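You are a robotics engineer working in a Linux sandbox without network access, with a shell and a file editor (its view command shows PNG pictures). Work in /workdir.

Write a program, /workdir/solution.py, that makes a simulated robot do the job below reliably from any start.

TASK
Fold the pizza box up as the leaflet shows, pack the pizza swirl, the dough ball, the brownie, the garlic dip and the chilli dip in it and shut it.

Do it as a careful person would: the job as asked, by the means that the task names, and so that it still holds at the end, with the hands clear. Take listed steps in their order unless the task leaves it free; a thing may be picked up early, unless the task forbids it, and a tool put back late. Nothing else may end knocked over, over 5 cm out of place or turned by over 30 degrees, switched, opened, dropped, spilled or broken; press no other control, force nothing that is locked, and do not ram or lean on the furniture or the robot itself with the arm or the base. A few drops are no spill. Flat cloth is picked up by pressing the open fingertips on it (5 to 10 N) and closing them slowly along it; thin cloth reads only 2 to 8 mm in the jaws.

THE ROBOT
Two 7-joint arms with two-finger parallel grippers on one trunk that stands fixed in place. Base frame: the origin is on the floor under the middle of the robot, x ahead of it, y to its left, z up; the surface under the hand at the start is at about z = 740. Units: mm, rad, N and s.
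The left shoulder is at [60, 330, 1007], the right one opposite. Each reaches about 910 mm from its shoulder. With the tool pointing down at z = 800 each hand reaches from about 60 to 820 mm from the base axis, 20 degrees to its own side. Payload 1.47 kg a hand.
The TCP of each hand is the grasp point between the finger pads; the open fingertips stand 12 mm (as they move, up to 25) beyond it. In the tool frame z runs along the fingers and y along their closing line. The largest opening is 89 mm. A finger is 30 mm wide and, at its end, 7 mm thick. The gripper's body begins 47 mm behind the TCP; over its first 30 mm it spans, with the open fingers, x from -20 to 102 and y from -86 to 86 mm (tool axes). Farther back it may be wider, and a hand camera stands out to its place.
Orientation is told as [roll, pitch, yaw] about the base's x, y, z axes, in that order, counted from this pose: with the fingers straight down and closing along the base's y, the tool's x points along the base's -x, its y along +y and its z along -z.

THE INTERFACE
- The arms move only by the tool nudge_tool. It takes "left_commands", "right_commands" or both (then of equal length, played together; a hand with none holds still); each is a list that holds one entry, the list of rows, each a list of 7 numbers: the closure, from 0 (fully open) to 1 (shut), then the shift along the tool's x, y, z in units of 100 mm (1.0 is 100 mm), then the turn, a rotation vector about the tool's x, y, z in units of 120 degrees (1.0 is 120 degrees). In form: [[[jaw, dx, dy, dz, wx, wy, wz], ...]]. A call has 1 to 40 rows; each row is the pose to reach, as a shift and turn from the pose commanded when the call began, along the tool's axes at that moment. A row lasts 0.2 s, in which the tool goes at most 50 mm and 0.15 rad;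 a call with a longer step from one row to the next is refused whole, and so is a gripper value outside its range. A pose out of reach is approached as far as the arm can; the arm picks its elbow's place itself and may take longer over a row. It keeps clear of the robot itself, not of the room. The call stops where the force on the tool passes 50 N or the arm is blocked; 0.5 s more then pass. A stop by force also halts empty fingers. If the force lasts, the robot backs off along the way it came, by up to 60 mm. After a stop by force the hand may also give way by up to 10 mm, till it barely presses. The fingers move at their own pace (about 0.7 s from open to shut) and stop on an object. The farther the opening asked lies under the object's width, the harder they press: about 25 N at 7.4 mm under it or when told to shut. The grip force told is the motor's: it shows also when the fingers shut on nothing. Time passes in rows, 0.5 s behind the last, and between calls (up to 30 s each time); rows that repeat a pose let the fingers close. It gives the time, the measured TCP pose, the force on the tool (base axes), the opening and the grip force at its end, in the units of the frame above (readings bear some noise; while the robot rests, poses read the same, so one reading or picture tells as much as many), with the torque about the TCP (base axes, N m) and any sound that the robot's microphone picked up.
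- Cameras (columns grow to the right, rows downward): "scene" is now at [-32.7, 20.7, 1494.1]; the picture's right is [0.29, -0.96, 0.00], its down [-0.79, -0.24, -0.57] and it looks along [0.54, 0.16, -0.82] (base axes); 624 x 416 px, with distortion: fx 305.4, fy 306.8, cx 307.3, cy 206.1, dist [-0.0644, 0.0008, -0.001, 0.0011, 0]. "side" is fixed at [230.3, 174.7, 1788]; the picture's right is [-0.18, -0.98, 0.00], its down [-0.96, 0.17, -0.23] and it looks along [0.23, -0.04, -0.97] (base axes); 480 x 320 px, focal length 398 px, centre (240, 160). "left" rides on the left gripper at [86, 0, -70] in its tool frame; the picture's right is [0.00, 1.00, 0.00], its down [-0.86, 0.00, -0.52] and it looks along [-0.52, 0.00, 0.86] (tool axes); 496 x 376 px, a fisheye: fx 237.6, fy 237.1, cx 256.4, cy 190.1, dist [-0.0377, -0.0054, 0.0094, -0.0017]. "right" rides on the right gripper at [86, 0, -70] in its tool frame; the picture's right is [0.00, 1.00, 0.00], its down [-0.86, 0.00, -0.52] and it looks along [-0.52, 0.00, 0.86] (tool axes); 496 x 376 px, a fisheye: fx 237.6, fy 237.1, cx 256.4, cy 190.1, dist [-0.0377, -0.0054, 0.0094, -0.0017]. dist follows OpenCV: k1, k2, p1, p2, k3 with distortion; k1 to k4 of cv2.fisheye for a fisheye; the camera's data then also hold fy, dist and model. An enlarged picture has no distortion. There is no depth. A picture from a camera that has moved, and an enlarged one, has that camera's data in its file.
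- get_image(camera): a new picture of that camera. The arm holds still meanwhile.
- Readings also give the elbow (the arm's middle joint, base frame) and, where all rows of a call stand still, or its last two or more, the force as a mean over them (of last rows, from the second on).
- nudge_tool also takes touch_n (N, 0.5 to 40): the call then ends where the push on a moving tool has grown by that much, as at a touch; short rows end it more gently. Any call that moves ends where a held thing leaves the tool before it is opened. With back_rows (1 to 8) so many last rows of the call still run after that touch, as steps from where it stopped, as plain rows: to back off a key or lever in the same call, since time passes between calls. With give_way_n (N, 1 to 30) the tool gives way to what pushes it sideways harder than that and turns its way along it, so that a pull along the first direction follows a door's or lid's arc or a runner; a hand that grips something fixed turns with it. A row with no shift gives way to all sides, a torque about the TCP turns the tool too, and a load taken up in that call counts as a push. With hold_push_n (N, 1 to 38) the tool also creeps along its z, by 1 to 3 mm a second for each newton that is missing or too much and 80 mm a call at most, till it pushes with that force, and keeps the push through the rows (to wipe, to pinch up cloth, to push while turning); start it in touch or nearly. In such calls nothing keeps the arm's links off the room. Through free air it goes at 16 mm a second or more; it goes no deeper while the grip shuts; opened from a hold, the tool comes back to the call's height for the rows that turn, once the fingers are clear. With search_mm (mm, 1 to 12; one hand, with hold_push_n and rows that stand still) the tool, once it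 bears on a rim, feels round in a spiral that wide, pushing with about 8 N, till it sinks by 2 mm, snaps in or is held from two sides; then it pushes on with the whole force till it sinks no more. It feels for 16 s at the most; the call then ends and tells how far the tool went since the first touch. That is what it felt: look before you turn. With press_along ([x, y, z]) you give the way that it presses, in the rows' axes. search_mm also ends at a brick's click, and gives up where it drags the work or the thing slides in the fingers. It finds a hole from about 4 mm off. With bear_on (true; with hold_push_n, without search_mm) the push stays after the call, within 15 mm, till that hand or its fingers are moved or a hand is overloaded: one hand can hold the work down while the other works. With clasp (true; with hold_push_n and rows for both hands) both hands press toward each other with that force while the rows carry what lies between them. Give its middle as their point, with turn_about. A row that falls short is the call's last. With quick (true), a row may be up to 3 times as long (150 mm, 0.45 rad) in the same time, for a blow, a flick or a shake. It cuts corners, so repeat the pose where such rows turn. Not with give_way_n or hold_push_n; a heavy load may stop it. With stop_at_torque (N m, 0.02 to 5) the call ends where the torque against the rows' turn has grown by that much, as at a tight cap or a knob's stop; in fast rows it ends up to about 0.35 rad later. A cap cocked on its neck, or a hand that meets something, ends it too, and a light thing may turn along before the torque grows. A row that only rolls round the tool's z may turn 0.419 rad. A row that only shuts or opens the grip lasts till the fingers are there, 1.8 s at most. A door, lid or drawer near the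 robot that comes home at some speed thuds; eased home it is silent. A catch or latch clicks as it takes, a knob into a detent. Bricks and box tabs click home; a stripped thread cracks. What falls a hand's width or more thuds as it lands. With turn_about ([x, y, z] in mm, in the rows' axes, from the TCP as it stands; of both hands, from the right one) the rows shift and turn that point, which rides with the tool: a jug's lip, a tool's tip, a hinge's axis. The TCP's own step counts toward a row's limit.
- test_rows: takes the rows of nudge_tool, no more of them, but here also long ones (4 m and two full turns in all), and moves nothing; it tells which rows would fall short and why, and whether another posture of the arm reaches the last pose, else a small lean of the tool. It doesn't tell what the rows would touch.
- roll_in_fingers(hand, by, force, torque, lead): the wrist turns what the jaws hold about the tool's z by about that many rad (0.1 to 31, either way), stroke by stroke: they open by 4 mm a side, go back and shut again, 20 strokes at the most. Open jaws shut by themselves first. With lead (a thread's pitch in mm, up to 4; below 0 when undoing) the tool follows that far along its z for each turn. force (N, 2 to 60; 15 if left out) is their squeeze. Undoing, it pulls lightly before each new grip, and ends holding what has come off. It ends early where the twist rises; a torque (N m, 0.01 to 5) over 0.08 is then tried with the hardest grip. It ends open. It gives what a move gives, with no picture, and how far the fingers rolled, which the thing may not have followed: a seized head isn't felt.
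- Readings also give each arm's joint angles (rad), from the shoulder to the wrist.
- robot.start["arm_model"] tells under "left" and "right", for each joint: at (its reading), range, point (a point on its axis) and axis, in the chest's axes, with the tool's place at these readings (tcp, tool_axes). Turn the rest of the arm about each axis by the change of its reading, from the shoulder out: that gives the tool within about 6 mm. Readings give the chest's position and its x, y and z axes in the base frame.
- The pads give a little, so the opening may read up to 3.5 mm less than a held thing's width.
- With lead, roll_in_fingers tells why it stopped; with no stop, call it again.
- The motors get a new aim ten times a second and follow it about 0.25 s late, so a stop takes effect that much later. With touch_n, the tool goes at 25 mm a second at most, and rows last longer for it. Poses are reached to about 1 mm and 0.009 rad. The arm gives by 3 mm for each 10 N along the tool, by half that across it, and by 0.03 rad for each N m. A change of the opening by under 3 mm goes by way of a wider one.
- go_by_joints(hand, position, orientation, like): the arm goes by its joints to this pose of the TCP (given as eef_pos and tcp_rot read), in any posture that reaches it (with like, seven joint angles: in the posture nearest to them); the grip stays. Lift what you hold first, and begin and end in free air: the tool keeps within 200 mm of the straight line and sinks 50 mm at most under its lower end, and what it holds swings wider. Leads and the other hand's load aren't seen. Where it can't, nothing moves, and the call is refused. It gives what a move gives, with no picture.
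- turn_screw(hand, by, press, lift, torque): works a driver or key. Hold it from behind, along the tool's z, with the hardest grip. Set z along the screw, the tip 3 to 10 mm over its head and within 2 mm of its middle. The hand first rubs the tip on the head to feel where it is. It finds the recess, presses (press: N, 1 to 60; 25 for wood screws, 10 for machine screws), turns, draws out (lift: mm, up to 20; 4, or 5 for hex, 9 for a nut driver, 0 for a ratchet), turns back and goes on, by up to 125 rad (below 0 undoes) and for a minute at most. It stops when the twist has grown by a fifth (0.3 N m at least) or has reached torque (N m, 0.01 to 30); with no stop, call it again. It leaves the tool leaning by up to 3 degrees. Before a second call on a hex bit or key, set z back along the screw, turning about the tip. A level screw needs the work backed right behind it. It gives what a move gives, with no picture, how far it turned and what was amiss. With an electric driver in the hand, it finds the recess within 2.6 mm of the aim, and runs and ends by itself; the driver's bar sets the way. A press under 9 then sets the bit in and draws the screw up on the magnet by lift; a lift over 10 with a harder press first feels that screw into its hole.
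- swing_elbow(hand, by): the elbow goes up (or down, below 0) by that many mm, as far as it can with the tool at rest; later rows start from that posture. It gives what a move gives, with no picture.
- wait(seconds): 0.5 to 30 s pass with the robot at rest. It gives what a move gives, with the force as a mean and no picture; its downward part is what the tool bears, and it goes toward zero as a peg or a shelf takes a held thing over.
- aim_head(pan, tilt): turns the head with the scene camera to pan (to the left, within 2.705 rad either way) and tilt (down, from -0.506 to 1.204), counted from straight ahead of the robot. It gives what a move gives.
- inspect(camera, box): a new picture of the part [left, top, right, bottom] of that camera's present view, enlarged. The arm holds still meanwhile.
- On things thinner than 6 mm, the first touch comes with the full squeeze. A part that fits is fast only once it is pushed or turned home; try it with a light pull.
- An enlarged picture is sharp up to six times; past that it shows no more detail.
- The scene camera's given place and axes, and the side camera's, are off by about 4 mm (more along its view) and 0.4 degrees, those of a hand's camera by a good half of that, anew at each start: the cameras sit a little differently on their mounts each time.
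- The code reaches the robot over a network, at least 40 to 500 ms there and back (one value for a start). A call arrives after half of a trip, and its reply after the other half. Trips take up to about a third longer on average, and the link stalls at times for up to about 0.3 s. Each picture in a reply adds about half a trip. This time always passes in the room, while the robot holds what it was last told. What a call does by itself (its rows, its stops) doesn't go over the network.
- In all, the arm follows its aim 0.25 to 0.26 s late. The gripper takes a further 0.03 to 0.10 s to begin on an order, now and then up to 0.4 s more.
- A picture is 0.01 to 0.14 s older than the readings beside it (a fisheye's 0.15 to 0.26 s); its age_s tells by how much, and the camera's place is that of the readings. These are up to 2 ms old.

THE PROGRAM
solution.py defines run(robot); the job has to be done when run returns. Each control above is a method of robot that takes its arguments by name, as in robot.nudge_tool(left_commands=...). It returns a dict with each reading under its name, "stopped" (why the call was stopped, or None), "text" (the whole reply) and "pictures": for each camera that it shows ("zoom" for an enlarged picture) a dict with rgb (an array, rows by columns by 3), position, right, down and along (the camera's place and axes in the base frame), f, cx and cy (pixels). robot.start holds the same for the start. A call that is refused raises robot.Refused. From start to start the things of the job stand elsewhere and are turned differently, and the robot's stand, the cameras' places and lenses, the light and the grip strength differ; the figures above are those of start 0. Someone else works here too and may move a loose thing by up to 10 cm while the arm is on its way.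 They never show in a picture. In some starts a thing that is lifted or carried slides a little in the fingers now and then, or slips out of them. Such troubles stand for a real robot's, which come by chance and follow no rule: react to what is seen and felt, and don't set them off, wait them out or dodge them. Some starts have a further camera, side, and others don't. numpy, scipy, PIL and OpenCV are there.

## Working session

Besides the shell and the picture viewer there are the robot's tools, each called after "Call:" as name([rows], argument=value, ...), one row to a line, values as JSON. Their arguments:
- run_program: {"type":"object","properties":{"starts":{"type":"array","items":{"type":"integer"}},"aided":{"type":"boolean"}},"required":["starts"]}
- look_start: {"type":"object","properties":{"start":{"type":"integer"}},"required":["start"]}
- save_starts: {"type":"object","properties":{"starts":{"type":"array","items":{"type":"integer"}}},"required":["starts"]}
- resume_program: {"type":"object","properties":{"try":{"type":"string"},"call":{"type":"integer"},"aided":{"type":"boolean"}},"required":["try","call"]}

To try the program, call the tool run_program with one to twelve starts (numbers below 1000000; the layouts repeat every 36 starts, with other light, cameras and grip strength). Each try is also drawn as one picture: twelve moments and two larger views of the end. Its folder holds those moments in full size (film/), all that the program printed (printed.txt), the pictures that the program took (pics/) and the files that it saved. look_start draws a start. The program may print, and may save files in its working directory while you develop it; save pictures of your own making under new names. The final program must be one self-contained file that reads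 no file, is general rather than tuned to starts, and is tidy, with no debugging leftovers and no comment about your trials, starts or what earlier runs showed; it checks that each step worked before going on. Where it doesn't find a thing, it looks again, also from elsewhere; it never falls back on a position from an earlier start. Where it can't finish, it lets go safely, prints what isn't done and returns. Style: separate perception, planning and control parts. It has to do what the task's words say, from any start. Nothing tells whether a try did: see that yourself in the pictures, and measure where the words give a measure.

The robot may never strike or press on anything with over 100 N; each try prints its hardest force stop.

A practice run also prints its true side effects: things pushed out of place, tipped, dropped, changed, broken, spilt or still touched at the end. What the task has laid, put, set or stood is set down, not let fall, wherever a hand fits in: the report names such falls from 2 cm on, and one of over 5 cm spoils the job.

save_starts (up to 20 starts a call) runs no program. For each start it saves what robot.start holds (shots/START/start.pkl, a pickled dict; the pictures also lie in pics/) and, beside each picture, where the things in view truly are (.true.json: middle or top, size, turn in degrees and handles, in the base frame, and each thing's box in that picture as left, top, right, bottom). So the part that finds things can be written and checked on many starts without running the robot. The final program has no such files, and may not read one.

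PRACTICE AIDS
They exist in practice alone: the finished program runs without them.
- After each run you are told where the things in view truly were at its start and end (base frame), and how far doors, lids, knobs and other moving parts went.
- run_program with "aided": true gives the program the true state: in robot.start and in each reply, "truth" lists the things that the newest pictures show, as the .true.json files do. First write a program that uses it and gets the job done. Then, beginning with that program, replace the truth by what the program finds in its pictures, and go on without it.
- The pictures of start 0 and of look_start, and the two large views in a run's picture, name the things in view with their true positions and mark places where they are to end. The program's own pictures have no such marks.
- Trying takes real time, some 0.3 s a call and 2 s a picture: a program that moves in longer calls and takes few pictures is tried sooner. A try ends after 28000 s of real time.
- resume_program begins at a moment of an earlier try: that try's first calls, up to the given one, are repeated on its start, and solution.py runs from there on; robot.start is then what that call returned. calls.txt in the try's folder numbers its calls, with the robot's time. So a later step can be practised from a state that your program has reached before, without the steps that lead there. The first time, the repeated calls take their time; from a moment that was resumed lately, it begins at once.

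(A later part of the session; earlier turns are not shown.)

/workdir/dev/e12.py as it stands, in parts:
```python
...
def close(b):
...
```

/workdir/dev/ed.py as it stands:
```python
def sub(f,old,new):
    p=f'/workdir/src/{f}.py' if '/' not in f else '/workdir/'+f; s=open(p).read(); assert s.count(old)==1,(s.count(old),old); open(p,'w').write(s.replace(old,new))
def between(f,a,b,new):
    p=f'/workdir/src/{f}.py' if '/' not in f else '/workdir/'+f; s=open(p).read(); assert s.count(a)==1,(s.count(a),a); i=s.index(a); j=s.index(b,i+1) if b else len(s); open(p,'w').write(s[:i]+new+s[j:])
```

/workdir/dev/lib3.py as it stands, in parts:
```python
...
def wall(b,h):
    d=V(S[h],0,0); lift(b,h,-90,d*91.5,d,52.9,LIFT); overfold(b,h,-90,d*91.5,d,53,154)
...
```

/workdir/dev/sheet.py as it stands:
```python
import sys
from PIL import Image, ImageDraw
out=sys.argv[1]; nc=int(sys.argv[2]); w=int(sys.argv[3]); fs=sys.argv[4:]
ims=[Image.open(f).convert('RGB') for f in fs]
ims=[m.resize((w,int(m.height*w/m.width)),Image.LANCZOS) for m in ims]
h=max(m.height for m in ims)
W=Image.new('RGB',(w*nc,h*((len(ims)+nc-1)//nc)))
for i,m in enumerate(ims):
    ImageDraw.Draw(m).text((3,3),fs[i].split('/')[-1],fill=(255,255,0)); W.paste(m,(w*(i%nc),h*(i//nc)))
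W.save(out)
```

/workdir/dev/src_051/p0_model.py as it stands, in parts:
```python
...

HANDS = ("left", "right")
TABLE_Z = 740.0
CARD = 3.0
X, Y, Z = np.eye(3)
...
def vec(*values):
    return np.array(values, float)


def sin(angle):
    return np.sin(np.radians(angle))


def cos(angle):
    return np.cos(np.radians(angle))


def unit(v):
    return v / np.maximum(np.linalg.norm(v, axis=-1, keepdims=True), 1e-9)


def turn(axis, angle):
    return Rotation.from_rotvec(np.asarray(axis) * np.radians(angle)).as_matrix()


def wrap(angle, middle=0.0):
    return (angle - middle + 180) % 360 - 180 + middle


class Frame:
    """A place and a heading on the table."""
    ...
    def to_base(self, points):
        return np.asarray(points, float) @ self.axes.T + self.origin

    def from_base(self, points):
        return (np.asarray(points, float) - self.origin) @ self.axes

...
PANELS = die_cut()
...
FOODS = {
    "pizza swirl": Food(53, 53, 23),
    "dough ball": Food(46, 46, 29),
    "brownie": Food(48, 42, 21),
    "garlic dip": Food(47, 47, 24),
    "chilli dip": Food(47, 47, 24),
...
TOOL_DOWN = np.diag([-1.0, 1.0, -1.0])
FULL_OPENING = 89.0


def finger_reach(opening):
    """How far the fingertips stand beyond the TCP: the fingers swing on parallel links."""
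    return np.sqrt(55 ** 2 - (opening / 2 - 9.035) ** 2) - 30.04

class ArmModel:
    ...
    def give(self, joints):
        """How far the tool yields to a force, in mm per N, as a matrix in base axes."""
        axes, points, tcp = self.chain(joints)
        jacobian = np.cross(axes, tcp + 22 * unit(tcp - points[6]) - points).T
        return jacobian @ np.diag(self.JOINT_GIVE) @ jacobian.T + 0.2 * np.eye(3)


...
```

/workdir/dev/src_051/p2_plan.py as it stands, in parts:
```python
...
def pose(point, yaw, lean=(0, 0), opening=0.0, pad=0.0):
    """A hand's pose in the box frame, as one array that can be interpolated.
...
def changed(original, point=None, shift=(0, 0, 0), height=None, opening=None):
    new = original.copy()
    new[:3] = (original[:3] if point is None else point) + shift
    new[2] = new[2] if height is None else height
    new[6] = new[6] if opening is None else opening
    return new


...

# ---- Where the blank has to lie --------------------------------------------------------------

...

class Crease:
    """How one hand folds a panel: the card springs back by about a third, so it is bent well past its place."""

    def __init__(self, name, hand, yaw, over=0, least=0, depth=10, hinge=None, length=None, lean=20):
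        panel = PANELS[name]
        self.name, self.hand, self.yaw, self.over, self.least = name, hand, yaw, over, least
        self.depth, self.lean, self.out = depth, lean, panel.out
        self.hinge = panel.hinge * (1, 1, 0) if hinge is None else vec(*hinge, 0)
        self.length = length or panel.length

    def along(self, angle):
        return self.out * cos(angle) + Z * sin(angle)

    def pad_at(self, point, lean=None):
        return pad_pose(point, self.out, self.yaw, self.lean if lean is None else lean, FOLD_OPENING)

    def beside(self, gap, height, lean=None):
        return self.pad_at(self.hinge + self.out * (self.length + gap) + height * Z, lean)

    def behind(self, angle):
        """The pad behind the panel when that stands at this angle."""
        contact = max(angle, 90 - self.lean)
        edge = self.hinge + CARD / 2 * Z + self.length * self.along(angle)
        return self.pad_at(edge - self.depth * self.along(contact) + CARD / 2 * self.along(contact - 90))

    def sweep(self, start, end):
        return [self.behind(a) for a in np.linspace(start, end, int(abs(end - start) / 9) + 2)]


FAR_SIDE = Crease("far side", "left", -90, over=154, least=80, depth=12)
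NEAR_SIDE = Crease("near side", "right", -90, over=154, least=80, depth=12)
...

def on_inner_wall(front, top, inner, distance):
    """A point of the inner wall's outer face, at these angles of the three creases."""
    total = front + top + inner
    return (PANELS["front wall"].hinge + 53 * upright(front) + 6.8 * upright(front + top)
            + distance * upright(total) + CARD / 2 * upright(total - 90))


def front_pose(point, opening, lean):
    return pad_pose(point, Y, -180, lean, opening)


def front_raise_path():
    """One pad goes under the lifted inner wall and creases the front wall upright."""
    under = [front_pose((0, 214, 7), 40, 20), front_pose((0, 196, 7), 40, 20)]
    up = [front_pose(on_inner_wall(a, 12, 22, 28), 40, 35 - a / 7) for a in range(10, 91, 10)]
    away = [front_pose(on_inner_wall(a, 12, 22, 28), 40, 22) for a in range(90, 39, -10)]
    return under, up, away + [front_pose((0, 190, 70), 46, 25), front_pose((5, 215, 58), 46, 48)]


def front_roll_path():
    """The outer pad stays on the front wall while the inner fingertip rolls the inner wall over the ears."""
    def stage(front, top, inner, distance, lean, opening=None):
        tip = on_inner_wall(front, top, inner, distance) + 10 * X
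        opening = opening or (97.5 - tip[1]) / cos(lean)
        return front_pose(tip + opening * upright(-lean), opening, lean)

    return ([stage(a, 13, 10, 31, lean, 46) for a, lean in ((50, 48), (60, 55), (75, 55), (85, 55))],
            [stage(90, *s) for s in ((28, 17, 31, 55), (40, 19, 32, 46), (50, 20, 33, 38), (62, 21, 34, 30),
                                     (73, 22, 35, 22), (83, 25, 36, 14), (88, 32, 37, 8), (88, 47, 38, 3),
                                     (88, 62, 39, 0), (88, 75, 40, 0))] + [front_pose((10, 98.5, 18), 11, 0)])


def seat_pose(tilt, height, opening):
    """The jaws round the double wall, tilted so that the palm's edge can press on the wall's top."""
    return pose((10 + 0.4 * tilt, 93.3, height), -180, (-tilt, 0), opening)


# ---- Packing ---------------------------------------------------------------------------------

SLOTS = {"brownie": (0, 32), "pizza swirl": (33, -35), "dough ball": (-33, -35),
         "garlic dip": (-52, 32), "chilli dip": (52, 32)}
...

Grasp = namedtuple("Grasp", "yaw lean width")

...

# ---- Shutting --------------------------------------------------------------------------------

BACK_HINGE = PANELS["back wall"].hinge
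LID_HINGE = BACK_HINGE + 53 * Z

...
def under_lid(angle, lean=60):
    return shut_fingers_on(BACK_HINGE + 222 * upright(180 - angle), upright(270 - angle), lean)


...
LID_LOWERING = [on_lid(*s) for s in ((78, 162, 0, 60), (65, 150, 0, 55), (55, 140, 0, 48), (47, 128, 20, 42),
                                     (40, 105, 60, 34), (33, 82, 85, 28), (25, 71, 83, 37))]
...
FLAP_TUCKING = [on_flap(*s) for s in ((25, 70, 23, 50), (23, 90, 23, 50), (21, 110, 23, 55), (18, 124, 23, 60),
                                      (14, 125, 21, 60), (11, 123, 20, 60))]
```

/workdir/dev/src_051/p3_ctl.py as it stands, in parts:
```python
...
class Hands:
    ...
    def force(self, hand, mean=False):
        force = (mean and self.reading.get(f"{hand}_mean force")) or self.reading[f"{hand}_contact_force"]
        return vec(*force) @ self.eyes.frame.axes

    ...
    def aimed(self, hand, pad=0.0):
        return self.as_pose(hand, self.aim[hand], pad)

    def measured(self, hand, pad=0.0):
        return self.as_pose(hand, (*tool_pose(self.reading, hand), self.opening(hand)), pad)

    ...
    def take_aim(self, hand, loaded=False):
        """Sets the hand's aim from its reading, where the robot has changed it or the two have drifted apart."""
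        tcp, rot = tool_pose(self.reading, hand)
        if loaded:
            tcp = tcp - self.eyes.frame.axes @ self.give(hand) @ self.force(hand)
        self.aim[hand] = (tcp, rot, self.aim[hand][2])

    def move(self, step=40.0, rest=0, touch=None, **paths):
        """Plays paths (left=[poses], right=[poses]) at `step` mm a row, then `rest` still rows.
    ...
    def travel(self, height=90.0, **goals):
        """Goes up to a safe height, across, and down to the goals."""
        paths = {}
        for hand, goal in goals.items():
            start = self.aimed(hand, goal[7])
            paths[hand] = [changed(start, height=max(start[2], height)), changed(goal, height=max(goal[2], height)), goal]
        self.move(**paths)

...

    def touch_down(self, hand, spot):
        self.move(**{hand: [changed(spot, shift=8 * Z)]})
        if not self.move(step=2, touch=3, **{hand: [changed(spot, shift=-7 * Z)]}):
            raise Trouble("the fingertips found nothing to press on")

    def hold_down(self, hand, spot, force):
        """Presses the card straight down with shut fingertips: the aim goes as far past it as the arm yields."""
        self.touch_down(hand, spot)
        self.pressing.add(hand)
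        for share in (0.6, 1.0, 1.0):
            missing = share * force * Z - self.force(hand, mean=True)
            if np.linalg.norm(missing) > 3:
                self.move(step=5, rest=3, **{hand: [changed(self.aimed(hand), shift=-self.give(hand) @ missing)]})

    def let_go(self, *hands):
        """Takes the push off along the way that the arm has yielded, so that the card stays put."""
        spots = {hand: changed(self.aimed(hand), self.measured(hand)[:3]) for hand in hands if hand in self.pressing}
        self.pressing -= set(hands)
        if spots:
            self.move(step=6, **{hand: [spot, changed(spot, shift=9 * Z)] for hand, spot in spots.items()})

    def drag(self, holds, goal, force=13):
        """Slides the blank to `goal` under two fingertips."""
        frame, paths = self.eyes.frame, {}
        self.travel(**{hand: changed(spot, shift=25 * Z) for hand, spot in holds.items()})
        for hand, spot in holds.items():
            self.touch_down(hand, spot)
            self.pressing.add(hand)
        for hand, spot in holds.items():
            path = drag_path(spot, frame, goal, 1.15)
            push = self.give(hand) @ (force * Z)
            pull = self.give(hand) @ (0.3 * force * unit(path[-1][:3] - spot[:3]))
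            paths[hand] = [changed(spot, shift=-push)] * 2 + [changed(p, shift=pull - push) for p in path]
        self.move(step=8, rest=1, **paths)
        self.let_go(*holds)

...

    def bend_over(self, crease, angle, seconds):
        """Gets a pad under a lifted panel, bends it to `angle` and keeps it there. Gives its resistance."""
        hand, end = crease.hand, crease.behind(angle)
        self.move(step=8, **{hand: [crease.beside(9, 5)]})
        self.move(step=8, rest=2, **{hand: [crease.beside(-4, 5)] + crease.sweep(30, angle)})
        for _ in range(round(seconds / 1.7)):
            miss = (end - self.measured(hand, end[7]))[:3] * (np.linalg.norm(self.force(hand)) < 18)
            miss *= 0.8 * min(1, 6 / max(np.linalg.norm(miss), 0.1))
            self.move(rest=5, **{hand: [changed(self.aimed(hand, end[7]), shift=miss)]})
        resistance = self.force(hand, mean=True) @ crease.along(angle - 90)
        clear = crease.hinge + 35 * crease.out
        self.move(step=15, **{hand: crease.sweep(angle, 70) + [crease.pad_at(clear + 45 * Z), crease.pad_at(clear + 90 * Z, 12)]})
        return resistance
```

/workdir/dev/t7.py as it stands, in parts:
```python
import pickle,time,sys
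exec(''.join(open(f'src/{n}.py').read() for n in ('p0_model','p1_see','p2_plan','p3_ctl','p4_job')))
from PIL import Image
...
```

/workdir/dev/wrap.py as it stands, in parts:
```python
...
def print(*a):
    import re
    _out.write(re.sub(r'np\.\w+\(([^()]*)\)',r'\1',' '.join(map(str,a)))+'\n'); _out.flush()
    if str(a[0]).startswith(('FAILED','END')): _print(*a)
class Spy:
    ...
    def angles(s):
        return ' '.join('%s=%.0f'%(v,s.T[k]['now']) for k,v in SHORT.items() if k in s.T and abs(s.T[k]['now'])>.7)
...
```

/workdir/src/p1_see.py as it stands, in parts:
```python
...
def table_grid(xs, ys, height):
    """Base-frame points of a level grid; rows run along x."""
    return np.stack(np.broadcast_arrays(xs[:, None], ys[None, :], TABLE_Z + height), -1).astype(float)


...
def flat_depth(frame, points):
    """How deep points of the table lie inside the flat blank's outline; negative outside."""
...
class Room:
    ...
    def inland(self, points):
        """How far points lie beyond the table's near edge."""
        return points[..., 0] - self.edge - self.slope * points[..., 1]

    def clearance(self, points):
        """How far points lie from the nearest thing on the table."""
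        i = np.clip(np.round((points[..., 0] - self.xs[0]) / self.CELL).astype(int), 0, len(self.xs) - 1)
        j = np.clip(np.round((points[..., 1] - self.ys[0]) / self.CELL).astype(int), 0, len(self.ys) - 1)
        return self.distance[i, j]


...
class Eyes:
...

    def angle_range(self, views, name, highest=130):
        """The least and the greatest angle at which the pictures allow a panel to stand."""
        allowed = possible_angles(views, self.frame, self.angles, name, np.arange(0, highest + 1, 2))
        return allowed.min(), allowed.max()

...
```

```bash
cd /workdir; cat > /tmp/e.py <<'E'
exec(open('/workdir/dev/ed.py').read())
between('p2_plan','# ---- Where the blank has to lie','class Crease:','''def body_of(p, part):
    """Where a point of the hand is, given in tool axes from between the fingertips."""
    return p[:3] + turn(vec(-p[5], p[4], 0), 1) @ turn(Z, p[3]) @ TOOL_DOWN @ (part - vec(0, p[7] * p[6] / 2, 0))


def upright(angle):
    return Y * cos(angle) + Z * sin(angle)


# ---- Holding the card down -------------------------------------------------------------------

Hold = namedtuple("Hold", "hand spot force aside")

BACK_HINGE = PANELS["back wall"].hinge
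CLEAR_OF_LID = pose((0, -430, 190), -180, (0, -10))

FLOOR_BY_RIGHT = Hold("right", pose((-48, 0, CARD), 0, (-18, 0)), 32, pose((135, 0, 100), -90, opening=40))
FLOOR_BY_LEFT = Hold("left", pose((45, -50, CARD), -180, (18, 0)), 32, pose((-135, -50, 100), -90, opening=40))
TRAY_BY_RIGHT = Hold("right", pose((-10, -30, CARD), 0, (-15, -10)), 34, pose((135, -40, 95), -180))
TRAY_BY_LEFT = Hold("left", pose((0, 10, CARD), -180, (0, 20)), 24, CLEAR_OF_LID)
LID_BY_LEFT = Hold("left", pose((0, -245, CARD), -180, (0, 30)), 35, CLEAR_OF_LID)


def lid_arc(angles):
    """The holding fingertips on the lid, when that and the back wall stand at these angles."""
    return [changed(LID_BY_LEFT.spot, BACK_HINGE + 148.5 * upright(180 - a) + 2 * upright(90 - a)) for a in angles]


# ---- Folding a panel that lies flat ----------------------------------------------------------

FOLD_OPENING = 40.0


''')
between('p2_plan','class Crease:','    def along(self','''class Crease:
    """How one hand folds a panel: the card springs back by about a third, so it is bent well past its place.

    It is kept at `over` for `seconds`, and has to stay at `least`.
    """

    def __init__(self, name, hold, yaw, over=90, seconds=0, least=0, depth=10, hinge=None, length=None, lean=20):
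        panel = PANELS[name]
        self.name, self.hold, self.hand, self.yaw = name, hold, OTHER[hold.hand], yaw
        self.over, self.seconds, self.least = over, seconds, least
        self.depth, self.lean, self.out = depth, lean, panel.out
        self.hinge = panel.hinge * (1, 1, 0) if hinge is None else vec(*hinge, 0)
        self.length = length or panel.length

''')
between('p2_plan','FAR_SIDE = Crease','def on_inner_wall','''FAR_SIDE = Crease("far side", FLOOR_BY_RIGHT, -90, over=154, seconds=10, least=50, depth=12)
NEAR_SIDE = Crease("near side", FLOOR_BY_LEFT, -90, over=154, seconds=10, least=50, depth=12, hinge=(-91.5, -50))
INNER_WALL = Crease("inner wall", TRAY_BY_RIGHT, -180, hinge=(0, 151), length=55.7)
BACK_WALL = Crease("back wall", TRAY_BY_LEFT, -180, over=110, depth=20, length=276, lean=45)
NEAR_WING = Crease("near wing", LID_BY_LEFT, -270, over=164, seconds=5, least=50)
FAR_WING = Crease("far wing", LID_BY_LEFT, -270, over=164, seconds=5, least=50)
FLAP = Crease("flap", LID_BY_LEFT, -180, over=100, seconds=2, least=20)

EARS = {"near back ear": FLOOR_BY_LEFT, "far back ear": TRAY_BY_RIGHT, "far front ear": TRAY_BY_RIGHT,
        "near front ear": TRAY_BY_RIGHT}


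def ear_path(name):
    """Shut fingers sweep an ear of a standing side wall far in: the way down to it, in, and out again."""
    side, end, by_left = 1 if "far" in name else -1, 1 if "front" in name else -1, EARS[name].hand == "right"

    def behind(angle, gap=0.0, height=14):
        along, normal = vec(-side * sin(angle), end * cos(angle), 0), vec(side * cos(angle), end * sin(angle), 0)
        point = vec(92 * side, 93.3 * end, height) + 35 * along + normal * (gap + 1.5 + np.abs(normal) @ (15, 11, 0))
        lean = 8 if by_left and side < 0 else 10 * side * np.clip(angle / 90, 0, 1)
        return pose(point, -180 if by_left else 0, (lean, 8 * end))

    return ([behind(-50, 9, 85), behind(-50, 9)],
            [behind(a) for a in list(range(-45, 0, 15)) + list(range(0, 156, 5))],
            [behind(a) for a in range(155, 69, -10)] + [behind(70, 25), behind(70, 25, 85)])


# ---- The double front wall -------------------------------------------------------------------

''')
between('p2_plan','def front_raise_path','# ---- Packing','''def front_raise_path():
    """One pad goes under the lifted inner wall and creases the front wall upright: the way under, up and off."""
    under = [front_pose((0, 214, 7), 40, 20), front_pose((0, 196, 7), 40, 20)]
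    up = [front_pose(on_inner_wall(a, 12, 22, 28), 40, 35 - a / 7) for a in range(10, 91, 10)]
    away = [front_pose(on_inner_wall(a, 12, 22, 28), 40, 22) for a in range(90, 39, -10)]
    return under, up, away + [front_pose((0, 195, 78), 46, 25), front_pose((25, 220, 75), 46, 28)]


def front_roll_path():
    """The outer pad stays on the front wall while the inner fingertip rolls the inner wall over the ears."""
    def stage(front, top, inner, distance, lean, opening=None):
        tip = on_inner_wall(front, top, inner, distance) + 48 * X
        opening = opening or (97.5 - tip[1]) / cos(lean)
        return front_pose(tip + opening * upright(-lean), opening, lean)

    return ([front_pose((48, 220, 75), 46, 28), front_pose((48, 212, 50), 46, 30)]
            + [stage(a, 13, 10, 31, lean, 46) for a, lean in ((50, 48), (60, 55), (75, 55), (85, 55))],
            [stage(90, *s) for s in ((28, 17, 31, 55), (40, 19, 32, 46), (50, 20, 33, 38), (62, 21, 34, 30),
                                     (73, 22, 35, 22), (83, 25, 36, 14), (88, 32, 37, 8), (88, 47, 38, 3),
                                     (88, 62, 39, 0), (88, 75, 40, 0))] + [front_pose((48, 98.5, 18), 11, 0)])


ROUND_FRONT_WALL = pose((48, 93.3, 19), -180, (15, 0), 6.5)
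ON_FRONT_WALL = pose((-52, 90, 58), -90, (-10, -18))


''')
between('p2_plan','Grasp = namedtuple','# ---- Shutting','''Grasp = namedtuple("Grasp", "yaw tilt width")


def gripping(point, yaw, tilt, opening):
    """A pose that is tilted about the line along which the fingers close."""
    return pose(point, yaw, tilt * turn(Z, yaw) @ X, opening)


def choose_grasp(name, sighting, shoulder, obstacles, wall):
    """A grasp from above, in base axes, within reach and clear of the wall and of these (point, radius) obstacles."""
    food, away = FOODS[name], sighting.point - shoulder
    natural = np.degrees(np.arctan2(away[1], away[0])) - 180
    turns = [(natural + a, food.length) for a in range(-130, 131, 10)]
    if name == "brownie":
        turns = [(wrap(sighting.yaw + a, natural), food.length if a % 180 else food.width) for a in range(0, 360, 90)]

    def cost(grasp):
        p = gripping(sighting.point * (1, 1, 0), grasp.yaw, grasp.tilt, grasp.width + 20)
        fingers = [body_of(p, vec(x, s * (grasp.width / 2 + 16), 0)) for s in (-1, 1) for x in (-12, 12)]
        gap = min([np.linalg.norm((f - point)[:2]) - radius for f in fingers for point, radius in obstacles] + [15])
        to_wall = min(wall - body_of(p, part)[1] - radius for part, radius in HAND_PARTS)
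        span = np.linalg.norm((body_of(p, WRIST) - shoulder)[:2])
        to_side = 70 - SLOTS[name][0] * np.sign(-grasp.tilt) - abs(grasp.tilt)
        lacking = sum(max(0, -room) for room in (to_wall - 8, REACH - 20 - span, span - NEAREST, to_side,
                                                 150 - abs(grasp.yaw - natural)))
        return 30 * lacking - 10 * gap + 0.2 * abs(grasp.yaw - natural) + 2 * abs(grasp.tilt)

    return min((Grasp(yaw, tilt, width) for yaw, width in turns for tilt in range(-36, 37, 4)), key=cost)


''')
sub('p2_plan','''BACK_HINGE = PANELS["back wall"].hinge
LID_HINGE''','LID_HINGE')
open('/workdir/src/p2_plan.py','a').write('''

# ---- Where the box has to lie ----------------------------------------------------------------

Needs = namedtuple("Needs", "clear borne off_edge wrists")

TRAY = ["floor", "back wall", "lid", "flap", "far wing", "near wing"]
DRAG_SPOTS = {"left": pose((0, 122, CARD), -180, (0, 15)), "right": pose((0, -123, CARD), -180, (0, -8))}
PULL_GRIP = pose((0, 93.3, 22), -180, opening=5)


def line(a, b):
    return np.linspace(a, b, int(np.linalg.norm(np.subtract(a, b)) / 15) + 2)


def needs_of(panels, poses, clear=(), borne=(), off_edge=()):
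    """What a step asks of the box's place.

    These `panels` and the `clear` points keep off other things, the `borne` points lie over the table,
    the `off_edge` points lie well on or well off it, and the hands reach these `poses`.
    """
    rim = np.concatenate([PANELS[name].rim + 4 * PANELS[name].normal for name in panels])
    rim = np.r_[rim[flat_depth(Frame(), rim) < 0][::6], line((-100, 105, 0), (100, 105, 0))]
    return Needs(np.vstack([rim, *clear]), np.vstack([(-60, 90, 0), (-60, -90, 0), *borne]), np.reshape(off_edge, (-1, 3)),
                 {hand: np.array([body_of(p, WRIST) for p in path]) for hand, path in poses.items()})


def crease_needs(crease, panels, room, breadth=45, more=()):
    """For folding a panel: the hand wants `room` beyond its edge, over this `breadth` to either side."""
    edge, across, hold = crease.hinge + crease.length * crease.out, np.cross(Z, crease.out), crease.hold
    return needs_of(panels, {crease.hand: [crease.beside(9, 5), crease.behind(crease.over), *more], hold.hand: [hold.spot]},
                    [line(edge + room * crease.out - breadth * across, edge + room * crease.out + breadth * across)],
                    [hold.spot[:3] - 20 * X], line(edge - 15 * across, edge + 15 * across))


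def ear_needs(name):
    hold, (down, inward, _) = EARS[name], ear_path(name)
    return needs_of(PANELS, {OTHER[hold.hand]: down + inward[::6], hold.hand: [hold.spot]},
                    [down[1][:3] + 45 * turn(Z, a) @ X for a in range(0, 360, 45)], [hold.spot[:3] - 20 * X])


def front_needs():
    catch, roll = front_roll_path()
    return needs_of(PANELS, {"left": catch + roll[::3], "right": [TRAY_BY_RIGHT.spot, ON_FRONT_WALL]},
                    [line((0, 225, 0), (150, 225, 0))], [ON_FRONT_WALL[:3] - 15 * X])


def packing_needs():
    return needs_of(TRAY, {"left": FLAP_TUCKING + [pose((0, 135, 90), -180, (0, 60)), pose((-52, 32, 0), -180, (-15, 0))],
                           "right": LID_LOWERING + [under_lid(20), under_lid(90)]},
                    [line((-40, 150, 0), (40, 150, 0))], [(-100, 96, 0), (-100, -96, 0)])


def shortfall(room, arms, needs, origins, yaw, spare=0.0):
    """For boxes at these origins, how badly the needs are missed: a sum of squared millimetres."""
    def at(points):
        return origins[:, None] + points @ turn(Z, yaw).T

    def lack(margin):
        return np.max(spare - margin, axis=1, initial=0) ** 2

    from_edge = room.inland(at(needs.off_edge))
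    cost = 4 * max(abs(yaw) - 16, 0) ** 2 + 3 * lack(room.clearance(at(needs.clear)))
    cost += 10 * lack(room.inland(at(needs.borne))) + 10 * lack(np.maximum(from_edge - 22, -8 - from_edge))
    for hand, wrists in needs.wrists.items():
        wrists = at(wrists)
        own, other = (np.linalg.norm((wrists - arms[h].shoulder)[..., :2], axis=-1) for h in (hand, OTHER[hand]))
        cost += 3 * (lack(REACH - own) + lack(own - NEAREST) + lack(other - 185) + lack(wrists[..., 0] - 155))
        cost += 10 * lack(room.wall - 55 - wrists[..., 1])
    return cost


def choose_place(room, arms, needs, now):
    """The place that meets the first of these needs, and as many of the later ones as it can."""
    origins = table_grid(np.arange(300, 660, 5.0), np.arange(-20, 340, 5.0), 0).reshape(-1, 3)
    best = (np.inf, now)
    for yaw in range(-12, 13, 4):
        first, *later = (shortfall(room, arms, n, origins, yaw, spare=10) for n in needs)
        cost = first + sum(60 * np.tanh(c / 600) for c in later) + 0.3 * yaw ** 2
        cost += 0.001 * np.sum((origins - now.origin) ** 2, 1)
        i = np.argmin(cost)
        if cost[i] < best[0]:
            best = (cost[i], Frame(*origins[i, :2], yaw))
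    return best[1]


def slide_path(grip, frame, goal, overshoot=1.0):
    """The poses of a hand that stays on its spot of the box while the box goes to the goal."""
    path = []
    for share in np.linspace(0, overshoot, 9)[1:]:
        swing = share * wrap(goal.yaw - frame.yaw)
        stage = Frame(frame.x + share * (goal.x - frame.x), frame.y + share * (goal.y - frame.y), frame.yaw + swing)
        path.append(pose(frame.from_base(stage.to_base(grip[:3])), grip[3] + swing, turn(Z, swing)[:2, :2] @ grip[4:6], grip[6]))
    return path
''')
sub('p0_model','''HANDS = ("left", "right")
''','''HANDS = ("left", "right")
OTHER = {"left": "right", "right": "left"}
''')
sub('p0_model','''FULL_OPENING = 89.0
''','''FULL_OPENING = 89.0
WRIST = vec(0, 0, -271)
HAND_PARTS = [(WRIST, 55), (vec(86, 0, -90), 30), (vec(-70, 0, -120), 24), (vec(0, 48, -85), 38), (vec(0, -48, -85), 38),
              (vec(0, 55, -45), 20), (vec(0, -55, -45), 20)]
NEAREST, REACH = 230.0, 715.0
''')
sub('p1_see','''    def angle_range(self, views, name, highest=130):''','''    def angle_range(self, views, name, lowest=0, highest=130):''')
sub('p1_see','np.arange(0, highest + 1, 2)','np.arange(lowest, highest + 1, 2)')

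# ---- control
between('p3_ctl','    def hold_down(','    def let_go','''    def hold_down(self, hand, spot, load):
        """Presses the card with shut fingertips till they bear `load`: the aim goes as far past it as the arm yields."""
        shares = (1.0, 1.0) if hand in self.pressing else (0.6, 1.0, 1.0)
        if hand not in self.pressing:
            self.touch_down(hand, spot)
        for share in shares:
            missing = share * load - self.force(hand, mean=True)
            if np.linalg.norm(missing) > 2.5:
                self.move(step=5, rest=3, **{hand: [changed(self.aimed(hand), shift=-self.give(hand) @ missing)]})

''')
sub('p3_ctl','''    def touch_down(self, hand, spot):
        self.move(**{hand: [changed(spot, shift=8 * Z)]})
''','''    def touch_down(self, hand, spot):
        self.move(**{hand: [changed(spot, shift=8 * Z)]})
        self.pressing.add(hand)
''')
between('p3_ctl','    def drag(self','    def bend_over','''    def back_out(self, hand):
        """Draws a hand out of whatever it was doing: back along its fingers, then up."""
        now = self.measured(hand)
        if now[2] < 95:
            loose = changed(now, opening=now[6] + 12 * (2 < now[6] < 70))
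            back = changed(loose, body_of(loose, -30 * Z))
            self.move(step=10, **{hand: [loose, back, changed(back, height=max(back[2], 110))]})

    def drag(self, goal, force=13):
        """Slides the flat card to `goal` under the fingertips of both hands."""
        frame, paths = self.eyes.frame, {}
        self.move(**{hand: [changed(spot, shift=20 * Z)] for hand, spot in DRAG_SPOTS.items()})
        for hand, spot in DRAG_SPOTS.items():
            self.touch_down(hand, spot)
        for hand, spot in DRAG_SPOTS.items():
            path = slide_path(spot, frame, goal, 1.1)
            push = self.give(hand) @ (force * Z)
            pull = self.give(hand) @ (0.3 * force * unit(path[-1][:3] - spot[:3]))
            paths[hand] = [changed(spot, shift=-push)] * 2 + [changed(p, shift=pull - push) for p in path]
        self.move(step=8, rest=1, **paths)
        self.let_go(*HANDS)
        self.move(**{hand: [changed(self.aimed(hand), height=100)] for hand in HANDS})

    def pull(self, goal):
        """Slides the box to `goal` by its front wall."""
        self.move(step=15, left=[changed(PULL_GRIP, opening=36)])
        self.move(step=8, rest=2, left=[PULL_GRIP])
        path = slide_path(PULL_GRIP, self.eyes.frame, goal)
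        self.move(step=8, rest=1, left=path)
        self.move(step=15, left=[changed(path[-1], opening=36), changed(path[-1], height=100, opening=36)])

    def lift_edge(self, crease, angles, force, overhangs):
        """Lifts a panel off the table by friction: a pad presses on its cut edge and follows its arc.

        Gives the last angle at which the edge was on the pad, or None if no edge was met.
        """
        hand, out, length = crease.hand, crease.out, crease.length
        self.travel(**{hand: crease.beside(8, 9, 6)})
        start = crease.beside(6, -3 if overhangs else 0.7, 6)
        self.move(step=3, rest=2, **{hand: [changed(start, shift=-self.give(hand) @ (3 * Z))]})
        creep = unit(np.minimum(-self.give(hand) @ out, vec(np.inf, np.inf, 0)))
        self.push(hand, [self.aimed(hand, start[7])], creep, -creep @ (force * out + 0.45 * force * Z), 11)
        flat = self.measured(hand, start[7])[:3]
        if self.force(hand) @ out < 0.4 * force or abs((flat - crease.hinge) @ out - length) > 8:
            return None

        def arc(goal):
            """The pad's place and the panel's angle now, and the way from there to the angle `goal`."""
            point = self.measured(hand, start[7])[:3]
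            arm = point - flat + length * out
            now = np.degrees(np.arctan2(arm[2], arm @ out))
            return now, [(s, point + length * (crease.along(now + (goal - now) * s) - crease.along(now)))
                         for s in (0.25, 0.5, 0.75, 1)]

        for before, angle in zip((0, *angles), angles):
            now, way = arc(angle)
            load = force * crease.along(angle) - min(250, 14 * angle) / length * crease.along(angle + 90)
            self.take_aim(hand)
            spring = self.give(hand) @ (self.force(hand) - load)
            self.push(hand, [changed(start, p + spring * s) for s, p in way], -crease.along((angle + now) / 2), force, 2)
            if self.force(hand) @ crease.along(angle) < 0.3 * force:
                return before
        spring = self.give(hand) @ self.force(hand)
        path = [changed(start, p - (1 - s) * spring) for s, p in arc(angles[-1] - 22)[1]]
        self.move(**{hand: path + [changed(path[-1], shift=15 * out)]})
        return angles[-1]

''')
sub('p3_ctl','def bend_over(self, crease, angle, seconds):','def bend_over(self, crease, angle):')
sub('p3_ctl','round(seconds / 1.7)','round(crease.seconds / 1.7)')
E
python /tmp/e.py; grep -h "fold \|ear \|front\|back \|pick\|grip\|place\|in box\|lid\|tuck\|press\|shut" runs/050_start2/out.txt | grep -v look# | cut -c1-170; grep -h "look#" runs/051_start3/out.txt | head -4 | cut -c1-150;  grep -h "look#" runs/051_start31/out.txt | head -5 | cut -c1-150
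```

```text
  look#19 t=16 [368.2 183.7   4. ] moved [-0.1 -0.3 -0. ] err [ 0.2 -0.3 -0. ] tilt 0 
  look#30 t=41 [376.6 177.5  -0.7] moved [-7.4  1.5  5.3] err [-0.4 -0.5  0.3] tilt 0 
  look#19 t=21 [373.3 209.6  -1.1] moved [-0.2 -0.4  0. ] err [-0.7 -0.4 -0.1] tilt 0 
  look#30 t=49 [379.9 214.4   1.6] moved [-0.1 -1.6 -1.4] err [-1.1 -0.6 -0.4] tilt 0 k3=2
  look#39 t=71 [380.1 214.7   1.6] moved [ 0.1  0.3 -0. ] err [ 0.1 -0.3 -0.4] tilt 0 k3=2
  look#58 t=115 [376.6 215.3   1.8] moved [-3.5  0.6  0.2] err [-0.4  0.3 -0.2] tilt 0 Fs=92 Ffe=-33 Fbe=-33 k3=2
  look#68 t=136 [377.8 214.9   1.9] moved [ 1.2 -0.4  0.1] err [-0.2 -0.1 -0.1] tilt 0 Fs=92 Ffe=-33 Fbe=-33 k3=2grep: runs/050_start2/out.txt: No such file or directory
```

```bash
cd /workdir; grep -v "look#" runs/050_start2/printed.txt | cut -c1-200 | tail -62; ls runs/050_start2/pics | tail -14
```

```text
== 3 fold in the ears (call 92, t=144, real 0)
   ear near back ear 2.7 (np.int64(0), np.int64(130))
   ear far back ear 2.1 (np.int64(0), np.int64(130))
   ear far front ear 2.1 (np.int64(90), np.int64(130))
   ear near front ear 0.6 (np.int64(54), np.int64(128))
== 4 fold up the front wall and lock its tabs (call 133, t=248, real 191)
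   front (np.int64(40), np.int64(130))
   seat 20 [22.7 93.3 22.6  9.4] [-10.6   2.2   9.4] 0
   seat 17 [23.9 93.1 21.1  9.4] [-9.2  1.8 11.1] 0
   seat 14 [24.5 93.3 20.3  9.4] [-9.8  3.4 17.1] 0
   seat 11 [24.7 93.3 19.8  9.4] [-12.8   4.7  22.4] 0
   seat 8 [24.8 93.4 18.9 10. ] [-13.5   4.7  27.6] 0
   seat 5 [24.9 93.  18.1 10. ] [-13.3   4.   32.9] 2
   front (np.int64(88), np.int64(130))
== 5 slide the box to where the lid can be folded (call 167, t=316, real 324)
== 6 fold up the back wall (call 181, t=331, real 362)
   back (np.int64(90), np.int64(122))
   back (np.int64(20), np.int64(20))
== 7 fold in the lid's wings and flap (call 213, t=389, real 484)
   fold far wing 3.3 94 130
   fold flap 3.0 50 130
   fold near wing 8.6 78 130
   back (np.int64(22), np.int64(24))
== 8 pack the food (call 271, t=506, real 710)
   pick pizza swirl [457.  437.  762.6] 0.82 0 Grasp(yaw=np.float64(-164.89271109281856), lean=array([-0., -0.]), width=53) True 10.1
     grip 52.5 10.7 [-0.3 -0.6 -0.1]
     place True [ 32.5 -34.9   8.3] [ 0.   0.3 -0.2]
   pick dough ball [551. 417. 766.] 0.89 0 Grasp(yaw=np.float64(-169.93146581608175), lean=array([-0., -0.]), width=46) True 10.3
     grip 45.8 9.9 [-0.3  0.8 -1.2]
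     place True [-32.6 -34.7   9.7] [ 0.1  0.1 -0.1]
   pick brownie [641.  396.  761.6] 0.9 84 Grasp(yaw=np.float64(-186.0), lean=array([-0., -0.]), width=48) True 10.5
     grip 48.1 12.8 [-0.  -0.2  0.5]
     place True [ 0.3 32.4  8.6] [ 0.4  0.3 -0.3]
   pick garlic dip [520. 504. 774.] 0.9 0 Grasp(yaw=np.float64(-159.262665508758), lean=array([-0., -0.]), width=47) True 10.0
     grip 46.3 7.8 [-0.7 -0.1  0.4]
     place True [-52.1  32.2   8.9] [-0.5  1.1 -0.7]
   pick chilli dip [614. 483. 774.] 0.9 0 Grasp(yaw=np.float64(-164.54470920476433), lean=array([-0., -0.]), width=47) True 10.1
     grip 45.9 7.7 [ 0.5  0.3 -0.8]
     place True [53. 31.  8.] [ 0.4 -0.2  1.3]
   in box pizza swirl (array([ 33., -36.,  16.]), np.float32(0.79))
   in box dough ball (array([-30., -33.,  19.]), np.float32(0.54))
   in box brownie None
   in box garlic dip (array([-52.,  31.,  27.]), np.float32(0.81))
   in box chilli dip (array([52., 30., 27.]), np.float32(0.89))
== 9 shut the lid (call 370, t=643, real 921)
   lid 20 22
   tuck [0.  3.3 1.1] [-0.  -3.3  0.2]
   press False [-0.7 66.3 57.1] [ 0.8 -0.2  0.3]
   shut (np.int64(90), np.int64(100)) (np.int64(64), np.int64(100))
END t=691 Fs=89 Ns=89 Ffe=90 Nfe=90 Fbe=90 Nbe=90 f1=90 f2=81 f3=98 k1=88 k2=93 k3=87 Fw=95 Nw=95
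419_right.json
419_right.png
421_zoom.json
421_zoom.png
422_left.json
422_left.png
423_right.json
423_right.png
439_zoom.json
439_zoom.png
440_left.json
440_left.png
441_right.json
441_right.png
```

```bash
cd /workdir; ls runs/050_start2/pics | grep left.png | tail -5; python dev/sheet.py v.png 2 700 runs/050_start2/pics/418_left.png runs/050_start2/pics/439_zoom.png; python - <<'E'
from PIL import Image
import numpy as np
im=np.array(Image.open('/workdir/runs/050_start2/pics/418_left.png').convert('RGB')).astype(float)
print(im.shape)
E
```

```text
401_left.png
409_left.png
418_left.png
422_left.png
440_left.png
(376, 496, 3)
```

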